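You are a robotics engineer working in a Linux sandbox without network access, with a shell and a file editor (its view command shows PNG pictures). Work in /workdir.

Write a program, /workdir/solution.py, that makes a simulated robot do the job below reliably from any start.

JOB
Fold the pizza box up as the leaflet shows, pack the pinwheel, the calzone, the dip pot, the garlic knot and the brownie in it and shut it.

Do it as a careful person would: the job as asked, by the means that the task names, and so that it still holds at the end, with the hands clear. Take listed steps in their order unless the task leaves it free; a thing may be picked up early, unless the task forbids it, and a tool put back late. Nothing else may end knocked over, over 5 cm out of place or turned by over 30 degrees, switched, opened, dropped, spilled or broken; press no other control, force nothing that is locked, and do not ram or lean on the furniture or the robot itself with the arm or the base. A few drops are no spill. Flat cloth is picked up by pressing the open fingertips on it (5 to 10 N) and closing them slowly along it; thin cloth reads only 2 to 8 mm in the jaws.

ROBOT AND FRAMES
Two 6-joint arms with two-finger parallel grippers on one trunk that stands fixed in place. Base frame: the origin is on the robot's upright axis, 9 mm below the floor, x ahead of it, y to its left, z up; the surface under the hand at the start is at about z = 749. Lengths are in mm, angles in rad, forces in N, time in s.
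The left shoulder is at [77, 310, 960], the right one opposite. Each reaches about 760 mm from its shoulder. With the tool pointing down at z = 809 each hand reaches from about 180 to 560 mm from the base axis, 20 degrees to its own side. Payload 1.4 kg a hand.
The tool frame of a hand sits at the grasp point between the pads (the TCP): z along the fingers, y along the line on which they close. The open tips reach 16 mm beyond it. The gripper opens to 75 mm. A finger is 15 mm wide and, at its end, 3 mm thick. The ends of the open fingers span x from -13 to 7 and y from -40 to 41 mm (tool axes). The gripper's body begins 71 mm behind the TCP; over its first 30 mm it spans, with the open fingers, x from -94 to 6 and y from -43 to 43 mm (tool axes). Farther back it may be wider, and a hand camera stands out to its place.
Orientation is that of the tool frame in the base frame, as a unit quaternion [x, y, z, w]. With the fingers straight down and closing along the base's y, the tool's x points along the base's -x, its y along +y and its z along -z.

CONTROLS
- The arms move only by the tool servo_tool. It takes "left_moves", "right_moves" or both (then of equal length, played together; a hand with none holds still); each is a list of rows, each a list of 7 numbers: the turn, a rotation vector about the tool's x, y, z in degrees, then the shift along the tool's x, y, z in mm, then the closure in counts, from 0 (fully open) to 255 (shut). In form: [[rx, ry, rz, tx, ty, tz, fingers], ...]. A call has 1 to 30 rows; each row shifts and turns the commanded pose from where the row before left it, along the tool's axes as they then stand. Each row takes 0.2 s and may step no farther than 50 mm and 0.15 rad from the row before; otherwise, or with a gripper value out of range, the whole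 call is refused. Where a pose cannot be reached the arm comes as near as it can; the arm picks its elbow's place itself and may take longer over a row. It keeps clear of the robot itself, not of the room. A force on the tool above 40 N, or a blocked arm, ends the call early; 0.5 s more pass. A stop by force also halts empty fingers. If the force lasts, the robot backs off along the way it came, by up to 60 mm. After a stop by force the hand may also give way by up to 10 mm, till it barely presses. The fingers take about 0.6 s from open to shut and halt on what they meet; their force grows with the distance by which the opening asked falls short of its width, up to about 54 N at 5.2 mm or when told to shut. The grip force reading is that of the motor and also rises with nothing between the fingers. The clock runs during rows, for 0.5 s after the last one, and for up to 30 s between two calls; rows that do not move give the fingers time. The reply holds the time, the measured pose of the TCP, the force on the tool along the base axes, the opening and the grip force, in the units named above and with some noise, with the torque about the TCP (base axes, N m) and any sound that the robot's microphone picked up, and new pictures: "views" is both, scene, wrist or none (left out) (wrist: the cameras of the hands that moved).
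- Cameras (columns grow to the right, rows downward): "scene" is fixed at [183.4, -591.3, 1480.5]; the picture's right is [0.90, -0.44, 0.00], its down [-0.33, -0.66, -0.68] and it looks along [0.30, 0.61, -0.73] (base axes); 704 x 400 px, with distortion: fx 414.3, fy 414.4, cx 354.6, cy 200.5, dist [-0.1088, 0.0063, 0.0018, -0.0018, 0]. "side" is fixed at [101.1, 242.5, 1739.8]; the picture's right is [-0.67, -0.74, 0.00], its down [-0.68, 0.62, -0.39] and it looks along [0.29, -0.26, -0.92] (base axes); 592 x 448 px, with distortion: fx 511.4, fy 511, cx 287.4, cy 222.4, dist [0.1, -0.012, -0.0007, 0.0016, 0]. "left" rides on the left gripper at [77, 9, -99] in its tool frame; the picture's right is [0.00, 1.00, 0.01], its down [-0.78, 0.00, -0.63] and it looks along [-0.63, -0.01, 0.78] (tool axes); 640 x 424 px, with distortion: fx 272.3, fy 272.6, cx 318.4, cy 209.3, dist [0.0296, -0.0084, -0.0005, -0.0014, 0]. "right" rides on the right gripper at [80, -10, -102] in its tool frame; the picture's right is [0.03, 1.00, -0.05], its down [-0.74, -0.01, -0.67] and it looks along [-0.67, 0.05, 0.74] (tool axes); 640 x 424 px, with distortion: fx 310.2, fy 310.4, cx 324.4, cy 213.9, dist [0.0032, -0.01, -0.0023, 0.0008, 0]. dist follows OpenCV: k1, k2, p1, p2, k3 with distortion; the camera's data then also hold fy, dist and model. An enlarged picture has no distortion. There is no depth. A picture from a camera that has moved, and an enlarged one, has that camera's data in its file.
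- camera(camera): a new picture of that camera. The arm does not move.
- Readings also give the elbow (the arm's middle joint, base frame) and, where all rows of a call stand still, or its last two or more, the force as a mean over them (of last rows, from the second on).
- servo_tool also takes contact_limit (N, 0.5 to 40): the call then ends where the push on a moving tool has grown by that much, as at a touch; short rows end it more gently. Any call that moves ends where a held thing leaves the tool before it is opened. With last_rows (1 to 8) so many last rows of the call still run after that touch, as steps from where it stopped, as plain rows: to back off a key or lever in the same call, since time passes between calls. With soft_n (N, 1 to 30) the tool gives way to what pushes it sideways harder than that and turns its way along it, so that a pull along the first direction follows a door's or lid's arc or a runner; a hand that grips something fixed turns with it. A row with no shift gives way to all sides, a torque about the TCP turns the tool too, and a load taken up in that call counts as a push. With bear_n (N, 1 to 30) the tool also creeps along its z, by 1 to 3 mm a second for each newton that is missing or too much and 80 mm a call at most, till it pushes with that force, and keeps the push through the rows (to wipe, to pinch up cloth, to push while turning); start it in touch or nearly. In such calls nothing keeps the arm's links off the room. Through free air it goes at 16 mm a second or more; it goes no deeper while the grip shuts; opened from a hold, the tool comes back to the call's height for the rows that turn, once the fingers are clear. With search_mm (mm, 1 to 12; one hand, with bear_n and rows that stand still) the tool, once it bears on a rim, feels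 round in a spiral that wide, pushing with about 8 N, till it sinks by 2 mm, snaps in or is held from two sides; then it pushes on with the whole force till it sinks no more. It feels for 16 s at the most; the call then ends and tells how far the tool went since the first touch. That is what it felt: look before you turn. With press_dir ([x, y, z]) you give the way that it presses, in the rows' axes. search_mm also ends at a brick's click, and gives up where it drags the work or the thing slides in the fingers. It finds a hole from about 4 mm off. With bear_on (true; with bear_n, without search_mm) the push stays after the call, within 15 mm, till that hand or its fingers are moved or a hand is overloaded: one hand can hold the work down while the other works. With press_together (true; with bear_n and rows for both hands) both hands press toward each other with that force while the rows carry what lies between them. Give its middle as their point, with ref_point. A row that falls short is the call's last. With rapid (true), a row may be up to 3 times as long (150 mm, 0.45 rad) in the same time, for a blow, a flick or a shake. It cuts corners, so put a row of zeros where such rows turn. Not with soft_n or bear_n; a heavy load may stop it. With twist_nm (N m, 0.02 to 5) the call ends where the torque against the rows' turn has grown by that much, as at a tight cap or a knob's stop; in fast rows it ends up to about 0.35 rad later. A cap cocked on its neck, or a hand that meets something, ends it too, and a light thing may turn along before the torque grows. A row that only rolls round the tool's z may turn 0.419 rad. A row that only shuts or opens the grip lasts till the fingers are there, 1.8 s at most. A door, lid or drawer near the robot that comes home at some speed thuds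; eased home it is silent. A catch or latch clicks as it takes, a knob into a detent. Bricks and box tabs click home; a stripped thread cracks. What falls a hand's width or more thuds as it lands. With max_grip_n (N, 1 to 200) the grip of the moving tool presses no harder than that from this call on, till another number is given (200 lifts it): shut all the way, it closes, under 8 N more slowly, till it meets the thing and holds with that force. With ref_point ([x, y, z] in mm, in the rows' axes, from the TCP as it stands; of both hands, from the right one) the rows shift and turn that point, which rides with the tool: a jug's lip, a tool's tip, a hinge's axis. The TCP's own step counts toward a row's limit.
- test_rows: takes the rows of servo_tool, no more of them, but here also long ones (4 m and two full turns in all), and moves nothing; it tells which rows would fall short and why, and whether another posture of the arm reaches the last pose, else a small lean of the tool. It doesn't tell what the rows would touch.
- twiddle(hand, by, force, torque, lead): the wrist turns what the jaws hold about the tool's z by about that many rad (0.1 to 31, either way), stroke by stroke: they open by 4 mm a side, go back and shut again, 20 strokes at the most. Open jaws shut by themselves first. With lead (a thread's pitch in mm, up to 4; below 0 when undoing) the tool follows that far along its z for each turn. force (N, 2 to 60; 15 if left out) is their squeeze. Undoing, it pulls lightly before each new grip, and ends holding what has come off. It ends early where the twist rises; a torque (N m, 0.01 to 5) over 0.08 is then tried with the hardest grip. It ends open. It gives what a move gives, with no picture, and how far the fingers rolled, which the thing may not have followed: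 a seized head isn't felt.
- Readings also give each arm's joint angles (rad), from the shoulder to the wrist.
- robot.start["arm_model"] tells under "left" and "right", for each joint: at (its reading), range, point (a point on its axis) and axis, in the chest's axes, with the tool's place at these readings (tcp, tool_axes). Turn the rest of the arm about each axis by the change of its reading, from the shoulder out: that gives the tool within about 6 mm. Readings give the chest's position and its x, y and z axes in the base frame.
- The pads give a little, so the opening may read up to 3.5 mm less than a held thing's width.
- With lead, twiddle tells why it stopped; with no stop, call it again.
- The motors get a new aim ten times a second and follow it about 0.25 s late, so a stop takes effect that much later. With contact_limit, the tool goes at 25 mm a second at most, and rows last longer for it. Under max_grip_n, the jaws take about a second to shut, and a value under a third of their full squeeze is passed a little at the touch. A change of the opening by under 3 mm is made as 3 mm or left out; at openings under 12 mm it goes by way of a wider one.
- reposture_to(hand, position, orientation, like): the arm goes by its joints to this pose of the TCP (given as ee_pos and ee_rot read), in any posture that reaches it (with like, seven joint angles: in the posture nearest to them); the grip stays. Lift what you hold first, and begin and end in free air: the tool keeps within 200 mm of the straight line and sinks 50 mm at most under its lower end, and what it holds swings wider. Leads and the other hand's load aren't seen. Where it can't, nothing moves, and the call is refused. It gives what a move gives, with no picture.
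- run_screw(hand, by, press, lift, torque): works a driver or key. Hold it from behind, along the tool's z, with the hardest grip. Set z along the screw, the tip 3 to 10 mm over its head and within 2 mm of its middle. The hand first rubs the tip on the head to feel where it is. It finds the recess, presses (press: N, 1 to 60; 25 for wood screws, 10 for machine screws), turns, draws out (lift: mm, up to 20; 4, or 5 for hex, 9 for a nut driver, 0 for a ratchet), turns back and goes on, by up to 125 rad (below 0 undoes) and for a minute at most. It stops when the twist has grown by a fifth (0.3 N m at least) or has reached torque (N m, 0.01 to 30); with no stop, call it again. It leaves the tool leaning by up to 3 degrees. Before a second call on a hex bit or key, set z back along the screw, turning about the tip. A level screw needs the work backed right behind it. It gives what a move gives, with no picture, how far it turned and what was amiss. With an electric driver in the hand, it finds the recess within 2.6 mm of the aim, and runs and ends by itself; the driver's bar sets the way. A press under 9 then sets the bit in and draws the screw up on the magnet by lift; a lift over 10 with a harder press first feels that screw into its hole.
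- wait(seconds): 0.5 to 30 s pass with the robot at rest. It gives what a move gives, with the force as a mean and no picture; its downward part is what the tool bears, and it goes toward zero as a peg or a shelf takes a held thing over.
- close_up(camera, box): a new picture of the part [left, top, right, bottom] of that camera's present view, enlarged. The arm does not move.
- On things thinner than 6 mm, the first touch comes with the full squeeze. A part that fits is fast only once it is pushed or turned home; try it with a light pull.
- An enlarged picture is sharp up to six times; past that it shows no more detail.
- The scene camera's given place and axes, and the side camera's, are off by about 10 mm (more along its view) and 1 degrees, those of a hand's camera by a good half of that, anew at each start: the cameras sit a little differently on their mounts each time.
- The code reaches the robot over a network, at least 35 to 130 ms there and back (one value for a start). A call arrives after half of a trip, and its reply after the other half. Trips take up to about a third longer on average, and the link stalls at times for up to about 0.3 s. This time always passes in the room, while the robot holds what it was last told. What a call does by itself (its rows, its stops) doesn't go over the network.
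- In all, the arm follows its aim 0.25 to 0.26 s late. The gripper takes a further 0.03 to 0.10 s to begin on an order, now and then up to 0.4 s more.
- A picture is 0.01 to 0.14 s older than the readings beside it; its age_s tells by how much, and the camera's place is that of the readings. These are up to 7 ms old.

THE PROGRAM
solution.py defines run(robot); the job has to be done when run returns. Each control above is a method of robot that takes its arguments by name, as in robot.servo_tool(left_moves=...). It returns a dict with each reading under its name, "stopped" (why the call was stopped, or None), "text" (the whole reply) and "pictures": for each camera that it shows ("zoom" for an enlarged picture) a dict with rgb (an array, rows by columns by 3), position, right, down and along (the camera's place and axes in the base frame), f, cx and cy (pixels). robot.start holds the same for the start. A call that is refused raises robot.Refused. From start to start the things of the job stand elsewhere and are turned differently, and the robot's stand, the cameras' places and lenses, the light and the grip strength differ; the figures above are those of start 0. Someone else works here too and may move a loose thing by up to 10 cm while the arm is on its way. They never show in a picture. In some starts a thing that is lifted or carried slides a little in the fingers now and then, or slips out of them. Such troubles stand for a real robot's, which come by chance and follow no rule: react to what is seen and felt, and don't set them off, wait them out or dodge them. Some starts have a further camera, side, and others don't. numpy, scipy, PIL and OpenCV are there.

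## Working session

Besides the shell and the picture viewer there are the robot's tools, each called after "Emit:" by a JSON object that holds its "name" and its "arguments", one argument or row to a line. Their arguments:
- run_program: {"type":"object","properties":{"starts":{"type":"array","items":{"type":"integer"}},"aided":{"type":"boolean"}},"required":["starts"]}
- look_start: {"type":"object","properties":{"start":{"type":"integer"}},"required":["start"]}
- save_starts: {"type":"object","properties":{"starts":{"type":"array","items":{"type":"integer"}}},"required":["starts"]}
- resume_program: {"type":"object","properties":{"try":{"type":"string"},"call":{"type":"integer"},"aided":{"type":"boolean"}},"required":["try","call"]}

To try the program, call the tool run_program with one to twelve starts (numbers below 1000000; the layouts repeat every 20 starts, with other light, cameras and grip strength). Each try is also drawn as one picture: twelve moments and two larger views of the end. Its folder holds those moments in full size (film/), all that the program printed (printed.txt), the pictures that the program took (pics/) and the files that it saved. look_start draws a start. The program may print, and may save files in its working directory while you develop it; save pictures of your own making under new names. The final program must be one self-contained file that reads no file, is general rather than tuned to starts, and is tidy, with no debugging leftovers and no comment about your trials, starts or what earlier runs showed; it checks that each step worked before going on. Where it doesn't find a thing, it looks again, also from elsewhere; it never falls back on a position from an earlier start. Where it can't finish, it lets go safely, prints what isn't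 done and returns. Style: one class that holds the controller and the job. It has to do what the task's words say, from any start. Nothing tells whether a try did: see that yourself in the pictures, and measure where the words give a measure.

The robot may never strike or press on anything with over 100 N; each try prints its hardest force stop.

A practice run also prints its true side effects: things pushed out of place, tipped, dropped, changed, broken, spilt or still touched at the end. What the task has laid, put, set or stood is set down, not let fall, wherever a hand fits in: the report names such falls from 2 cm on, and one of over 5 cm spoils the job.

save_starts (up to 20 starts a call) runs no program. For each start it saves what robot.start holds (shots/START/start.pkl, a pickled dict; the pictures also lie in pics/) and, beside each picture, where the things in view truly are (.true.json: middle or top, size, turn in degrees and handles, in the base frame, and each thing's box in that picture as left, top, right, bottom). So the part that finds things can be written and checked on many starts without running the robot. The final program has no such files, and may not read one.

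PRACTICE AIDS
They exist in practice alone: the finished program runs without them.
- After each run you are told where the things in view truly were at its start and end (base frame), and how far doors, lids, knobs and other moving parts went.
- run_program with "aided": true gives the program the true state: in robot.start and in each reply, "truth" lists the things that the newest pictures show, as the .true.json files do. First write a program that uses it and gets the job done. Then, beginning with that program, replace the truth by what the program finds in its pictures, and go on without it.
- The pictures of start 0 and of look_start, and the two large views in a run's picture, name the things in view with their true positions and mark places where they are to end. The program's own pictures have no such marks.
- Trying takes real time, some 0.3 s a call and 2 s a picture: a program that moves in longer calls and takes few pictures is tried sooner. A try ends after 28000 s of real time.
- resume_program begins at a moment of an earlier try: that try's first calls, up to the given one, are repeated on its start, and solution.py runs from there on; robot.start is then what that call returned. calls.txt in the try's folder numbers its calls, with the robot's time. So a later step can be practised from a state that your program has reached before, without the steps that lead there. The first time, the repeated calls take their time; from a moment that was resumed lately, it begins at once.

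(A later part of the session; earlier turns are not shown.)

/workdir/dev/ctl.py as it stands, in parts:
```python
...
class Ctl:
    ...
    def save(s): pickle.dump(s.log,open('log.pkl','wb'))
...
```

Emit:
{"name": "run_program", "arguments": {
  "starts": [111,112,113,114,115,116],
  "aided": false
}}

```text
start 111: the program ran to its end; ended at 1764 s after 1613 calls; force stops 0; side effects: none; picture: runs/082_start111/film.png
truly, at the start (base frame, mm): pizza box middle [371.0, -123.0, 739.0], turned -12.0 degrees; pinwheel middle [600.0, -138.0, 752.0], turned -144.0 degrees; pizza box inside top [371.0, -122.0, 741.0], turned -12.0 degrees; calzone middle [628.0, -80.0, 752.0], turned -29.0 degrees; dip pot middle [645.0, -12.0, 753.0], turned -134.0 degrees; garlic knot middle [596.0, -296.0, 754.0], turned -2.0 degrees; brownie middle [611.0, -204.0, 752.0], turned 30.0 degrees; pizza box front wall middle [344.0, -248.0, 739.0], turned to -0.0 degrees (shut 90.0, open 0.0); pizza box wall top middle [338.0, -276.0, 739.0], turned to -0.0 degrees (shut 90.0, open 0.0); pizza box inner wall middle [332.0, -304.0, 739.0], turned to 0.0 degrees (shut 90.0, open 0.0); pizza box left front ear middle [224.0, -222.0, 739.0], turned to -0.0 degrees (shut 90.0, open 0.0); pizza box right front ear middle [463.0, -274.0, 739.0], turned to -0.0 degrees (shut 90.0, open 0.0); pizza box left side middle [251.0, -98.0, 739.0], turned to 0.0 degrees (shut 90.0, open 0.0); pizza box right side middle [490.0, -149.0, 739.0], turned to 0.0 degrees (shut 90.0, open 0.0); pizza box lid flap middle [448.0, 235.0, 739.0], turned to 0.0 degrees (shut 90.0, open 0.0); pizza box back wall middle [398.0, 1.0, 739.0], turned to -0.0 degrees (shut 90.0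, open 0.0)
truly, at the end (base frame, mm): pizza box middle [347.0, -217.0, 739.0], turned -4.0 degrees; pinwheel middle [401.0, -170.0, 751.0], turned -178.0 degrees; pizza box inside top [347.0, -215.0, 741.0], turned -4.0 degrees; calzone middle [312.0, -157.0, 751.0], turned 13.0 degrees; dip pot middle [385.0, -265.0, 752.0], turned 147.0 degrees; garlic knot middle [287.0, -258.0, 753.0], turned 28.0 degrees; brownie middle [345.0, -217.0, 751.0], turned -94.0 degrees; pizza box wall top middle [341.0, -315.0, 790.0], turned to 87.0 degrees (shut 90.0, open 0.0); pizza box left front ear middle [274.0, -310.0, 765.0], turned to 89.6 degrees (shut 90.0, open 0.0); pizza box front wall middle [340.0, -318.0, 765.0], turned to 89.4 degrees (shut 90.0, open 0.0); pizza box inner wall middle [341.0, -311.0, 765.0], turned to 92.2 degrees (shut 90.0, open 0.0); pizza box lid flap middle [341.0, -307.0, 765.0], turned to 86.1 degrees (shut 90.0, open 0.0); pizza box right front ear middle [408.0, -319.0, 765.0], turned to 89.6 degrees (shut 90.0, open 0.0); pizza box left side middle [251.0, -210.0, 765.0], turned to 89.8 degrees (shut 90.0, open 0.0); pizza box left lid wing middle [255.0, -206.0, 768.0], turned to 89.0 degrees (shut 90.0, open 0.0); pizza box lid middle [348.0, -210.0, 788.0], turned to 93.7 degrees (shut 90.0, open 0.0)
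truly, parts that move: pizza box front wall turns from 90 (shut) to 0 (open) degrees: -0 at the start, -0.3 to 90.6 on the way, 89.4 at the end; pizza box wall top turns from 90 (shut) to 0 (open) degrees: -0 at the start, -0.1 to 98.1 on the way, 87 at the end; pizza box inner wall turns from 90 (shut) to 0 (open) degrees: 0 at the start, -0.1 to 109.5 on the way, 92.2 at the end; pizza box left front ear turns from 90 (shut) to 0 (open) degrees: -0 at the start, -66.9 to 164.3 on the way, 89.6 at the end; pizza box right front ear turns from 90 (shut) to 0 (open) degrees: -0 at the start, -68.1 to 162.1 on the way, 89.6 at the end; pizza box left side turns from 90 (shut) to 0 (open) degrees: 0 at the start, 0 to 157.2 on the way, 89.8 at the end; pizza box right side turns from 90 (shut) to 0 (open) degrees: 0 at the start, 0 to 157.8 on the way, 90.1 at the end; pizza box lid flap turns from 90 (shut) to 0 (open) degrees: 0 at the start, -18.1 to 117.9 on the way, 86.1 at the end
The box is folded, packed and shut.

start 112: the program ran to its end; ended at 2116 s after 1847 calls; force stops 0; side effects: none; picture: runs/082_start112/film.png
truly, at the start (base frame, mm): pizza box middle [275.0, -62.0, 745.0], turned -4.0 degrees; pinwheel middle [514.0, -85.0, 756.0], turned -29.0 degrees; pizza box inside top [276.0, -61.0, 746.0], turned -4.0 degrees; calzone middle [533.0, -18.0, 758.0], turned 150.0 degrees; dip pot middle [464.0, -151.0, 757.0], turned -106.0 degrees; garlic knot middle [445.0, -217.0, 758.0], turned 126.0 degrees; brownie middle [545.0, 72.0, 757.0], turned -62.0 degrees; pizza box inner wall middle [261.0, -246.0, 745.0], turned to 0.0 degrees (shut 90.0, open 0.0); pizza box wall top middle [263.0, -218.0, 745.0], turned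 to -0.0 degrees (shut 90.0, open 0.0); pizza box back wall middle [285.0, 64.0, 745.0], turned to -0.0 degrees (shut 90.0, open 0.0); pizza box front wall middle [266.0, -189.0, 745.0], turned to -0.0 degrees (shut 90.0, open 0.0); pizza box lid middle [295.0, 186.0, 745.0], turned to 0.0 degrees (shut 90.0, open 0.0); pizza box right front ear middle [387.0, -199.0, 745.0], turned to -0.0 degrees (shut 90.0, open 0.0); pizza box right back ear middle [407.0, 55.0, 745.0], turned to 0.0 degrees (shut 90.0, open 0.0); pizza box right lid wing middle [407.0, 181.0, 745.0], turned to 0.0 degrees (shut 90.0, open 0.0); pizza box left lid wing middle [183.0, 198.0, 745.0], turned to 0.0 degrees (shut 90.0, open 0.0)
truly, at the end (base frame, mm): pizza box middle [292.0, -98.0, 745.0], turned 3.0 degrees; pinwheel middle [230.0, -43.0, 756.0], turned 29.0 degrees; pizza box inside top [292.0, -96.0, 746.0], turned 3.0 degrees; calzone middle [347.0, -136.0, 757.0], turned -117.0 degrees; dip pot middle [236.0, -148.0, 756.0], turned 36.0 degrees; garlic knot middle [348.0, -52.0, 757.0], turned 17.0 degrees; brownie middle [284.0, -92.0, 756.0], turned -147.0 degrees; pizza box wall top middle [297.0, -196.0, 796.0], turned to 89.0 degrees (shut 90.0, open 0.0); pizza box left front ear middle [230.0, -200.0, 770.0], turned to 89.6 degrees (shut 90.0, open 0.0); pizza box front wall middle [297.0, -200.0, 770.0], turned to 89.4 degrees (shut 90.0, open 0.0); pizza box inner wall middle [297.0, -192.0, 771.0], turned to 90.2 degrees (shut 90.0, open 0.0); pizza box lid flap middle [297.0, -188.0, 769.0], turned to 85.8 degrees (shut 90.0, open 0.0); pizza box right front ear middle [364.0, -193.0, 770.0], turned to 89.6 degrees (shut 90.0, open 0.0)
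truly, parts that move: pizza box inner wall turns from 90 (shut) to 0 (open) degrees: 0 at the start, 0 to 109.8 on the way, 90.2 at the end; pizza box wall top turns from 90 (shut) to 0 (open) degrees: -0 at the start, -0 to 98.3 on the way, 89 at the end; pizza box back wall turns from 90 (shut) to 0 (open) degrees: -0 at the start, -1.8 to 90.2 on the way, 87.6 at the end; pizza box front wall turns from 90 (shut) to 0 (open) degrees: -0 at the start, -0 to 90.6 on the way, 89.4 at the end; pizza box lid turns from 90 (shut) to 0 (open) degrees: 0 at the start, -2.6 to 94 on the way, 94 at the end; pizza box right front ear turns from 90 (shut) to 0 (open) degrees: -0 at the start, -28.2 to 155 on the way, 89.6 at the end; pizza box right back ear turns from 90 (shut) to 0 (open) degrees: 0 at the start, -28.1 to 151.1 on the way, 89.5 at the end; pizza box right lid wing turns from 90 (shut) to 0 (open) degrees: 0 at the start, 0 to 154.6 on the way, 89.5 at the end
The box is folded, packed and shut.

start 113: the program ran to its end; ended at 1874 s after 1693 calls; force stops 0; side effects: none; picture: runs/082_start113/film.png
truly, at the start (base frame, mm): pizza box middle [389.0, 25.0, 745.0], turned 9.0 degrees; pinwheel middle [646.0, -25.0, 757.0], turned -138.0 degrees; pizza box inside top [389.0, 27.0, 746.0], turned 9.0 degrees; calzone middle [580.0, 199.0, 758.0], turned 164.0 degrees; dip pot middle [587.0, 104.0, 758.0], turned -101.0 degrees; garlic knot middle [633.0, 52.0, 759.0], turned -48.0 degrees; brownie middle [560.0, 283.0, 757.0], turned 170.0 degrees; pizza box left front ear middle [289.0, -120.0, 745.0], turned to -0.0 degrees (shut 90.0, open 0.0); pizza box front wall middle [409.0, -101.0, 745.0], turned to -0.0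 degrees (shut 90.0, open 0.0); pizza box wall top middle [414.0, -129.0, 745.0], turned to -0.0 degrees (shut 90.0, open 0.0); pizza box inner wall middle [418.0, -157.0, 745.0], turned to 0.0 degrees (shut 90.0, open 0.0); pizza box left side middle [269.0, 5.0, 745.0], turned to 0.0 degrees (shut 90.0, open 0.0); pizza box lid flap middle [331.0, 387.0, 745.0], turned to 0.0 degrees (shut 90.0, open 0.0); pizza box right front ear middle [530.0, -82.0, 745.0], turned to -0.0 degrees (shut 90.0, open 0.0); pizza box right side middle [510.0, 44.0, 745.0], turned to 0.0 degrees (shut 90.0, open 0.0); pizza box left back ear middle [249.0, 131.0, 745.0], turned to 0.0 degrees (shut 90.0, open 0.0)
truly, at the end (base frame, mm): pizza box middle [377.0, -121.0, 745.0], turned 5.0 degrees; pinwheel middle [426.0, -62.0, 756.0], turned -117.0 degrees; pizza box inside top [377.0, -119.0, 746.0], turned 5.0 degrees; calzone middle [328.0, -168.0, 757.0], turned 158.0 degrees; dip pot middle [321.0, -77.0, 757.0], turned -9.0 degrees; garlic knot middle [443.0, -167.0, 758.0], turned -42.0 degrees; brownie middle [382.0, -111.0, 756.0], turned 156.0 degrees; pizza box left front ear middle [319.0, -225.0, 770.0], turned to 89.6 degrees (shut 90.0, open 0.0); pizza box wall top middle [386.0, -219.0, 796.0], turned to 86.8 degrees (shut 90.0, open 0.0); pizza box front wall middle [387.0, -222.0, 770.0], turned to 89.5 degrees (shut 90.0, open 0.0); pizza box inner wall middle [386.0, -215.0, 771.0], turned to 93.2 degrees (shut 90.0, open 0.0); pizza box lid flap middle [386.0, -211.0, 768.0], turned to 84.6 degrees (shut 90.0, open 0.0); pizza box right front ear middle [453.0, -212.0, 770.0], turned to 89.6 degrees (shut 90.0, open 0.0)
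truly, parts that move: pizza box left front ear turns from 90 (shut) to 0 (open) degrees: -0 at the start, -25.4 to 158.2 on the way, 89.6 at the end; pizza box front wall turns from 90 (shut) to 0 (open) degrees: -0 at the start, -0 to 90.6 on the way, 89.5 at the end; pizza box wall top turns from 90 (shut) to 0 (open) degrees: -0 at the start, -0.1 to 98.3 on the way, 86.8 at the end; pizza box inner wall turns from 90 (shut) to 0 (open) degrees: 0 at the start, -0.1 to 109.9 on the way, 93.2 at the end; pizza box left side turns from 90 (shut) to 0 (open) degrees: 0 at the start, 0 to 145.3 on the way, 89.9 at the end; pizza box lid flap turns from 90 (shut) to 0 (open) degrees: 0 at the start, -19.2 to 117.4 on the way, 84.6 at the end; pizza box right front ear turns from 90 (shut) to 0 (open) degrees: -0 at the start, -22.2 to 157 on the way, 89.6 at the end; pizza box right side turns from 90 (shut) to 0 (open) degrees: 0 at the start, 0 to 144.3 on the way, 89.8 at the end
The box is folded, packed and shut.

start 114: the program ran to its end; ended at 2071 s after 1736 calls; force stops 0; side effects: none; picture: runs/082_start114/film.png
truly, at the start (base frame, mm): pizza box middle [294.0, -97.0, 735.0], turned 11.0 degrees; pinwheel middle [560.0, 109.0, 748.0], turned 129.0 degrees; pizza box inside top [294.0, -96.0, 737.0], turned 11.0 degrees; calzone middle [557.0, 18.0, 750.0], turned -113.0 degrees; dip pot middle [568.0, -55.0, 748.0], turned 19.0 degrees; garlic knot middle [525.0, -136.0, 751.0], turned 51.0 degrees; brownie middle [540.0, -224.0, 750.0], turned 77.0 degrees; pizza box front wall middle [318.0, -222.0, 735.0], turned to -0.0 degrees (shut 90.0, open 0.0); pizza box wall top middle [323.0, -251.0, 735.0], turned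 to -0.0 degrees (shut 90.0, open 0.0); pizza box inner wall middle [329.0, -279.0, 735.0], turned to 0.0 degrees (shut 90.0, open 0.0); pizza box right front ear middle [438.0, -200.0, 735.0], turned to -0.0 degrees (shut 90.0, open 0.0); pizza box right side middle [414.0, -74.0, 735.0], turned to 0.0 degrees (shut 90.0, open 0.0); pizza box left front ear middle [198.0, -245.0, 735.0], turned to -0.0 degrees (shut 90.0, open 0.0); pizza box left side middle [174.0, -120.0, 735.0], turned to 0.0 degrees (shut 90.0, open 0.0); pizza box back wall middle [270.0, 28.0, 735.0], turned to -0.0 degrees (shut 90.0, open 0.0); pizza box right back ear middle [390.0, 50.0, 735.0], turned to 0.0 degrees (shut 90.0, open 0.0)
truly, at the end (base frame, mm): pizza box middle [337.0, -154.0, 735.0], turned -4.0 degrees; pinwheel middle [294.0, -94.0, 747.0], turned 158.0 degrees; pizza box inside top [337.0, -153.0, 737.0], turned -4.0 degrees; calzone middle [389.0, -198.0, 749.0], turned -123.0 degrees; dip pot middle [396.0, -112.0, 747.0], turned 10.0 degrees; garlic knot middle [273.0, -203.0, 750.0], turned -179.0 degrees; brownie middle [342.0, -162.0, 749.0], turned 146.0 degrees; pizza box wall top middle [330.0, -253.0, 787.0], turned to 84.6 degrees (shut 90.0, open 0.0); pizza box left front ear middle [263.0, -248.0, 761.0], turned to 89.6 degrees (shut 90.0, open 0.0); pizza box front wall middle [330.0, -256.0, 761.0], turned to 89.5 degrees (shut 90.0, open 0.0); pizza box inner wall middle [330.0, -249.0, 762.0], turned to 94.6 degrees (shut 90.0, open 0.0); pizza box lid flap middle [330.0, -244.0, 760.0], turned to 85.9 degrees (shut 90.0, open 0.0); pizza box right front ear middle [397.0, -257.0, 761.0], turned to 89.6 degrees (shut 90.0, open 0.0); island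 left top drawer middle [370.0, -848.0, 756.0], slid to 0.0 (shut 0.0, open 472.0); pizza box lid middle [337.0, -147.0, 784.0], turned to 93.9 degrees (shut 90.0, open 0.0); pizza box left side middle [241.0, -147.0, 761.0], turned to 89.5 degrees (shut 90.0, open 0.0)
truly, parts that move: pizza box front wall turns from 90 (shut) to 0 (open) degrees: -0 at the start, -0.1 to 90.6 on the way, 89.5 at the end; pizza box wall top turns from 90 (shut) to 0 (open) degrees: -0 at the start, -0.1 to 97.4 on the way, 84.6 at the end; pizza box inner wall turns from 90 (shut) to 0 (open) degrees: 0 at the start, -0.1 to 105.5 on the way, 94.6 at the end; pizza box right front ear turns from 90 (shut) to 0 (open) degrees: -0 at the start, -74 to 160.4 on the way, 89.6 at the end; pizza box right side turns from 90 (shut) to 0 (open) degrees: 0 at the start, 0 to 159.6 on the way, 90.1 at the end; pizza box left front ear turns from 90 (shut) to 0 (open) degrees: -0 at the start, -27.9 to 170.1 on the way, 89.6 at the end; pizza box left side turns from 90 (shut) to 0 (open) degrees: 0 at the start, 0 to 146.8 on the way, 89.5 at the end; pizza box back wall turns from 90 (shut) to 0 (open) degrees: -0 at the start, -1.3 to 90.4 on the way, 87.6 at the end
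The box is folded, packed and shut.

start 115: the program ran to its end; ended at 1898 s after 1684 calls; force stops 0; side effects: none; picture: runs/082_start115/film.png
truly, at the start (base frame, mm): pizza box middle [303.0, -4.0, 740.0], turned -21.0 degrees; pinwheel middle [545.0, -19.0, 752.0], turned 53.0 degrees; pizza box inside top [304.0, -2.0, 742.0], turned -21.0 degrees; calzone middle [557.0, 51.0, 755.0], turned -141.0 degrees; dip pot middle [584.0, 169.0, 754.0], turned 148.0 degrees; garlic knot middle [546.0, -86.0, 755.0], turned 139.0 degrees; brownie middle [505.0, -160.0, 753.0], turned -36.0 degrees; pizza box back wall middle [350.0, 115.0, 740.0], turned to -0.0 degrees (shut 90.0, open 0.0); pizza box left back ear middle [236.0, 159.0, 740.0], turned to 0.0 degrees (shut 90.0, open 0.0); pizza box lid middle [394.0, 228.0, 740.0], turned to 0.0 degrees (shut 90.0, open 0.0); pizza box left lid wing middle [291.0, 273.0, 740.0], turned to 0.0 degrees (shut 90.0, open 0.0); pizza box left side middle [190.0, 41.0, 740.0], turned to 0.0 degrees (shut 90.0, open 0.0); pizza box right back ear middle [463.0, 70.0, 740.0], turned to 0.0 degrees (shut 90.0, open 0.0); pizza box right lid wing middle [500.0, 191.0, 740.0], turned to 0.0 degrees (shut 90.0, open 0.0); pizza box inner wall middle [236.0, -175.0, 740.0], turned to 0.0 degrees (shut 90.0, open 0.0); pizza box right side middle [417.0, -48.0, 740.0], turned to 0.0 degrees (shut 90.0, open 0.0)
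truly, at the end (base frame, mm): pizza box middle [341.0, -155.0, 740.0], turned -1.0 degrees; pinwheel middle [293.0, -98.0, 751.0], turned -41.0 degrees; pizza box inside top [341.0, -153.0, 742.0], turned -1.0 degrees; calzone middle [394.0, -199.0, 754.0], turned -118.0 degrees; dip pot middle [396.0, -111.0, 753.0], turned -162.0 degrees; garlic knot middle [291.0, -207.0, 754.0], turned -101.0 degrees; brownie middle [329.0, -147.0, 752.0], turned 118.0 degrees; pizza box wall top middle [339.0, -253.0, 791.0], turned to 88.4 degrees (shut 90.0, open 0.0); pizza box front wall middle [339.0, -257.0, 766.0], turned to 89.5 degrees (shut 90.0, open 0.0); pizza box inner wall middle [339.0, -250.0, 766.0], turned to 91.3 degrees (shut 90.0, open 0.0); pizza box lid flap middle [340.0, -246.0, 763.0], turned to 87.2 degrees (shut 90.0, open 0.0); island left top drawer middle [295.0, -825.0, 760.0], slid to 0.0 (shut 0.0, open 472.0); pizza box right front ear middle [407.0, -255.0, 766.0], turned to 89.6 degrees (shut 90.0, open 0.0); stand mixer middle [481.0, -848.0, 1044.0], turned -103.0 degrees; pizza box left side middle [245.0, -153.0, 766.0], turned to 89.9 degrees (shut 90.0, open 0.0); pizza box left lid wing middle [250.0, -151.0, 768.0], turned to 90.3 degrees (shut 90.0, open 0.0)
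truly, parts that move: pizza box back wall turns from 90 (shut) to 0 (open) degrees: -0 at the start, -2.3 to 90.4 on the way, 89.6 at the end; pizza box left back ear turns from 90 (shut) to 0 (open) degrees: 0 at the start, -45.9 to 158.2 on the way, 89.6 at the end; pizza box lid turns from 90 (shut) to 0 (open) degrees: 0 at the start, -16.7 to 92.3 on the way, 92.3 at the end; pizza box left lid wing turns from 90 (shut) to 0 (open) degrees: 0 at the start, 0 to 155.5 on the way, 90.3 at the end; pizza box left side turns from 90 (shut) to 0 (open) degrees: 0 at the start, 0 to 151.1 on the way, 89.9 at the end; pizza box right back ear turns from 90 (shut) to 0 (open) degrees: 0 at the start, -27.9 to 158.1 on the way, 89.6 at the end; pizza box right lid wing turns from 90 (shut) to 0 (open) degrees: 0 at the start, 0 to 154.8 on the way, 89.8 at the end; pizza box inner wall turns from 90 (shut) to 0 (open) degrees: 0 at the start, 0 to 104.8 on the way, 91.3 at the end
The box is folded, packed and shut.

start 116: the program ran to its end; ended at 1755 s after 1585 calls; force stops 0; side effects: none; picture: runs/082_start116/film.png
truly, at the start (base frame, mm): pizza box middle [371.0, -33.0, 734.0], turned 22.0 degrees; pinwheel middle [579.0, -18.0, 746.0], turned -40.0 degrees; pizza box inside top [370.0, -31.0, 736.0], turned 22.0 degrees; calzone middle [598.0, -105.0, 748.0], turned 167.0 degrees; dip pot middle [597.0, -187.0, 748.0], turned 141.0 degrees; garlic knot middle [563.0, 47.0, 749.0], turned 42.0 degrees; brownie middle [553.0, 109.0, 748.0], turned 108.0 degrees; pizza box back wall middle [324.0, 86.0, 734.0], turned to -0.0 degrees (shut 90.0, open 0.0); pizza box lid middle [278.0, 199.0, 734.0], turned to 0.0 degrees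 (shut 90.0, open 0.0); pizza box left front ear middle [305.0, -196.0, 734.0], turned to -0.0 degrees (shut 90.0, open 0.0); pizza box left side middle [258.0, -78.0, 734.0], turned to 0.0 degrees (shut 90.0, open 0.0); pizza box right back ear middle [437.0, 131.0, 734.0], turned to 0.0 degrees (shut 90.0, open 0.0); pizza box left back ear middle [211.0, 40.0, 734.0], turned to 0.0 degrees (shut 90.0, open 0.0); pizza box right lid wing middle [381.0, 244.0, 734.0], turned to 0.0 degrees (shut 90.0, open 0.0); pizza box front wall middle [418.0, -151.0, 734.0], turned to -0.0 degrees (shut 90.0, open 0.0); pizza box left lid wing middle [173.0, 160.0, 734.0], turned to 0.0 degrees (shut 90.0, open 0.0)
truly, at the end (base frame, mm): pizza box middle [396.0, -125.0, 734.0], turned 5.0 degrees; pinwheel middle [445.0, -69.0, 746.0], turned -57.0 degrees; pizza box inside top [396.0, -123.0, 736.0], turned 5.0 degrees; calzone middle [353.0, -177.0, 747.0], turned 158.0 degrees; dip pot middle [349.0, -83.0, 747.0], turned 131.0 degrees; garlic knot middle [463.0, -173.0, 748.0], turned 106.0 degrees; brownie middle [401.0, -129.0, 747.0], turned 110.0 degrees
truly, parts that move: pizza box back wall turns from 90 (shut) to 0 (open) degrees: -0 at the start, -1.1 to 90.5 on the way, 87.6 at the end; pizza box lid turns from 90 (shut) to 0 (open) degrees: 0 at the start, -1.7 to 93.4 on the way, 93.4 at the end; pizza box left front ear turns from 90 (shut) to 0 (open) degrees: -0 at the start, -27.9 to 153.4 on the way, 89.6 at the end; pizza box left side turns from 90 (shut) to 0 (open) degrees: 0 at the start, 0 to 146.5 on the way, 90.7 at the end; pizza box right back ear turns from 90 (shut) to 0 (open) degrees: 0 at the start, -16.1 to 157.7 on the way, 89.6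 at the end; pizza box left back ear turns from 90 (shut) to 0 (open) degrees: 0 at the start, -27.9 to 156.4 on the way, 89.5 at the end; pizza box right lid wing turns from 90 (shut) to 0 (open) degrees: 0 at the start, 0 to 154.4 on the way, 89.7 at the end; pizza box front wall turns from 90 (shut) to 0 (open) degrees: -0 at the start, -0 to 90.6 on the way, 89.4 at the end
The box is folded, packed and shut.
```

```bash
cd /workdir && for d in runs/081_* runs/082_*; do cmp solution.py $d/solution.py || echo DIFF $d; done; python3 dev/lint.py
python3 - <<'E'
import numpy as np, glob
from PIL import Image, ImageDraw
E={105:((368,-144,11),[(302,-103),(399,-87),(321,-204),(432,-178),(354,-140)]),
106:((367,-118,11),[(407,-55),(318,-74),(332,-172),(421,-148),(371,-112)]),
107:((380,-109,10),[(423,-46),(339,-166),(320,-64),(446,-146),(392,-119)]),
108:((340,-160,-3),[(290,-104),(390,-111),(291,-208),(392,-210),(340,-141)]),
109:((332,-160,1),[(384,-106),(281,-101),(389,-201),(274,-218),(311,-166)]),
110:((403,-79,13),[(359,-142),(342,-46),(459,-118),(447,-10),(398,-76)]),
111:((347,-215,-4),[(401,-170),(312,-157),(385,-265),(287,-258),(345,-217)]),
112:((292,-96,3),[(230,-43),(347,-136),(236,-148),(348,-52),(284,-92)]),
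113:((377,-119,5),[(426,-62),(328,-168),(321,-77),(443,-167),(382,-111)]),
114:((337,-153,-4),[(294,-94),(389,-198),(396,-112),(273,-203),(342,-162)]),
115:((341,-153,-1),[(293,-98),(394,-199),(396,-111),(291,-207),(329,-147)]),
116:((396,-123,5),[(445,-69),(353,-177),(349,-83),(463,-173),(401,-129)])}
for k,((x,y,a),f) in E.items():
    c,s=np.cos(np.radians(a)),np.sin(np.radians(a))
    p=(np.array(f)-(x,y))@np.array([[c,-s],[s,c]])
    print(k,p.round().astype(int).tolist(),'max',abs(p).max().round())
ds=sorted(glob.glob('runs/08[12]_start*'))
W,H=480,300
o=Image.new('RGB',(W*4,H*3))
for i,d in enumerate(ds):
    im=Image.open(sorted(glob.glob(d+'/film/*.png'))[-1]).convert('RGB'); im.thumbnail((W,H))
    ImageDraw.Draw(im).text((4,4),d[-3:],fill=(255,255,0))
    o.paste(im,(i%4*W,i//4*H))
o.save('pics/ends_final.png')
E
head -5 runs/081_start106/calls.txt; for d in runs/081_* runs/082_*; do echo $d $(grep -c -i "thud" $d/calls.txt) $(grep -c -i "left the\|leaves\|slip" $d/calls.txt); done; grep -i "force\|40 N" runs/081_start10[67]/calls.txt | cut -c1-220 | head
```

```text
unused globals {'_'}
unused methods set() unknown set()
no doc ['__init__', 'run']
long []
105 [[-57, 53], [41, 50], [-58, -50], [56, -46], [-13, 7]] max 58.0
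106 [[51, 54], [-40, 53], [-45, -46], [47, -40], [5, 5]] max 54.0
107 [[53, 55], [-50, -49], [-51, 55], [59, -48], [10, -12]] max 59.0
108 [[-53, 53], [47, 52], [-46, -50], [55, -47], [-1, 19]] max 55.0
109 [[53, 53], [-50, 60], [56, -42], [-59, -57], [-21, -6]] max 60.0
110 [[-57, -51], [-52, 46], [46, -51], [58, 57], [-4, 4]] max 58.0
111 [[51, 49], [-39, 55], [41, -47], [-57, -47], [-2, -2]] max 57.0
112 [[-59, 56], [53, -43], [-59, -49], [58, 41], [-8, 4]] max 59.0
113 [[54, 53], [-53, -45], [-52, 47], [62, -54], [6, 8]] max 62.0
114 [[-47, 56], [55, -41], [56, 45], [-60, -54], [6, -9]] max 60.0
115 [[-49, 54], [54, -45], [54, 43], [-49, -55], [-12, 6]] max 55.0
116 [[54, 50], [-48, -50], [-43, 44], [62, -56], [4, -6]] max 62.0
1 0.1 s test_rows
2 4.7 s servo_tool
3 4.8 s camera
4 5.8 s close_up
5 5.9 s camera
runs/081_start105 0 0
runs/081_start106 0 0
runs/081_start107 0 0
runs/081_start108 0 0
runs/081_start109 0 0
runs/081_start110 0 0
runs/082_start111 0 0
runs/082_start112 0 0
runs/082_start113 0 0
runs/082_start114 0 0
runs/082_start115 0 0
runs/082_start116 0 0
```

View /workdir/pics/ends_final.png

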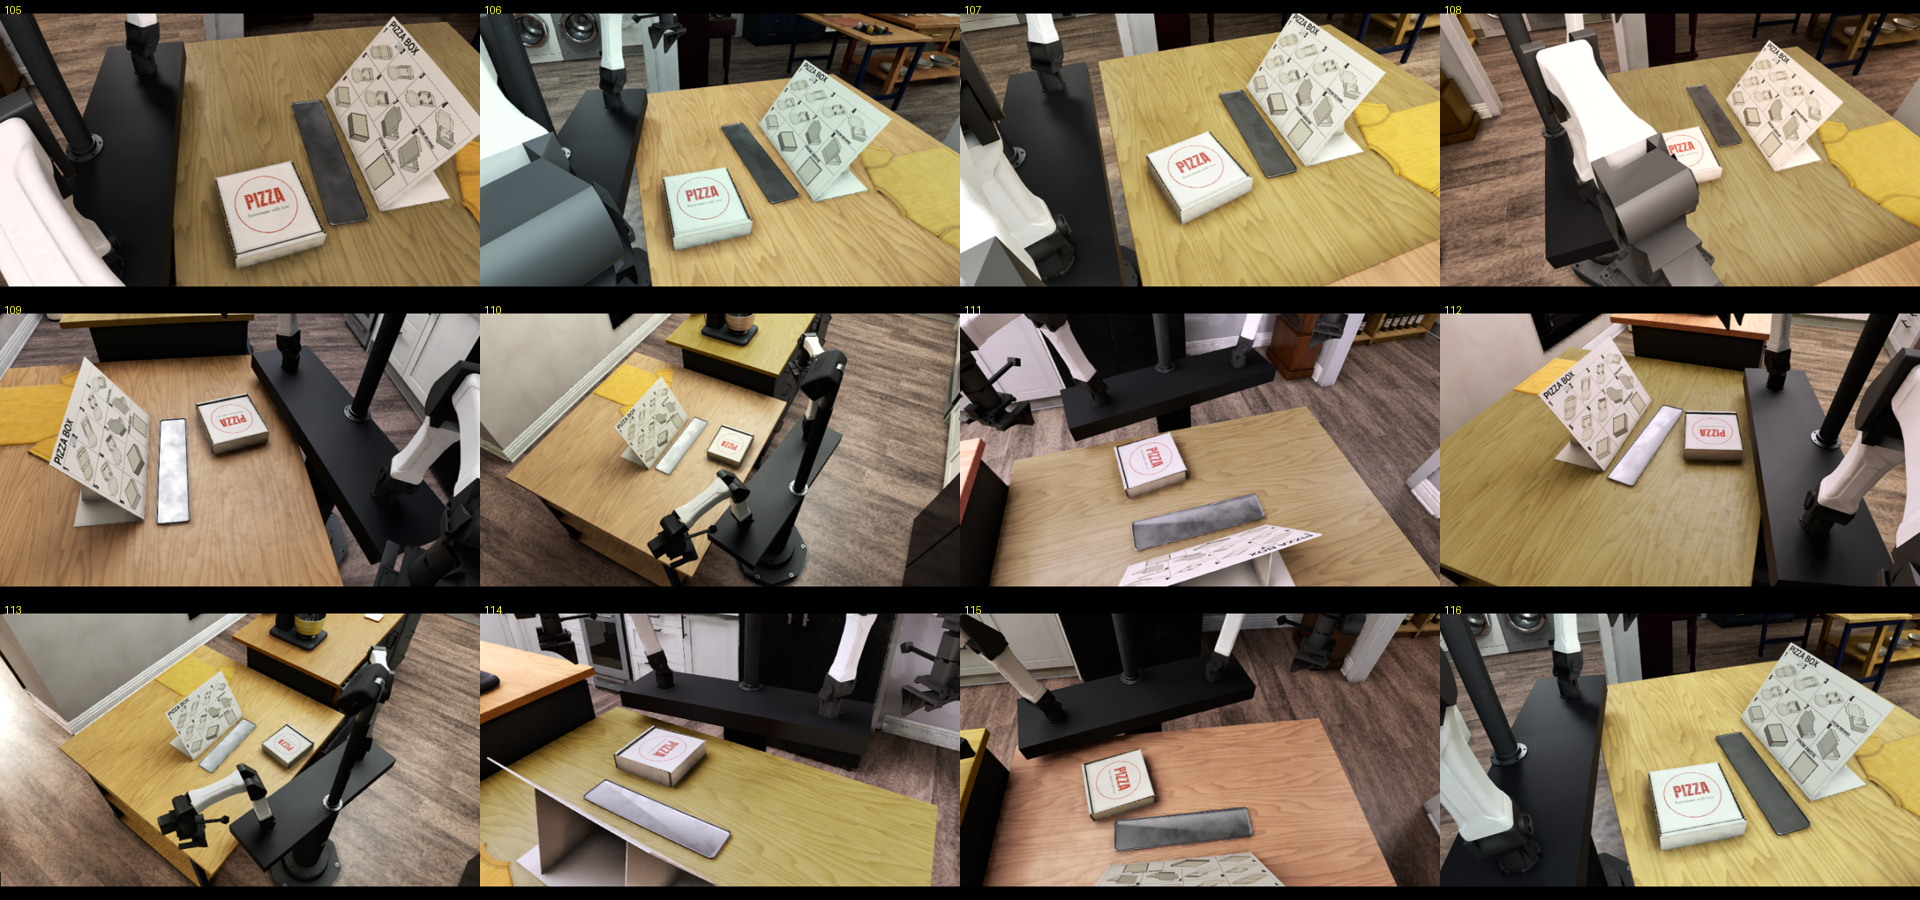

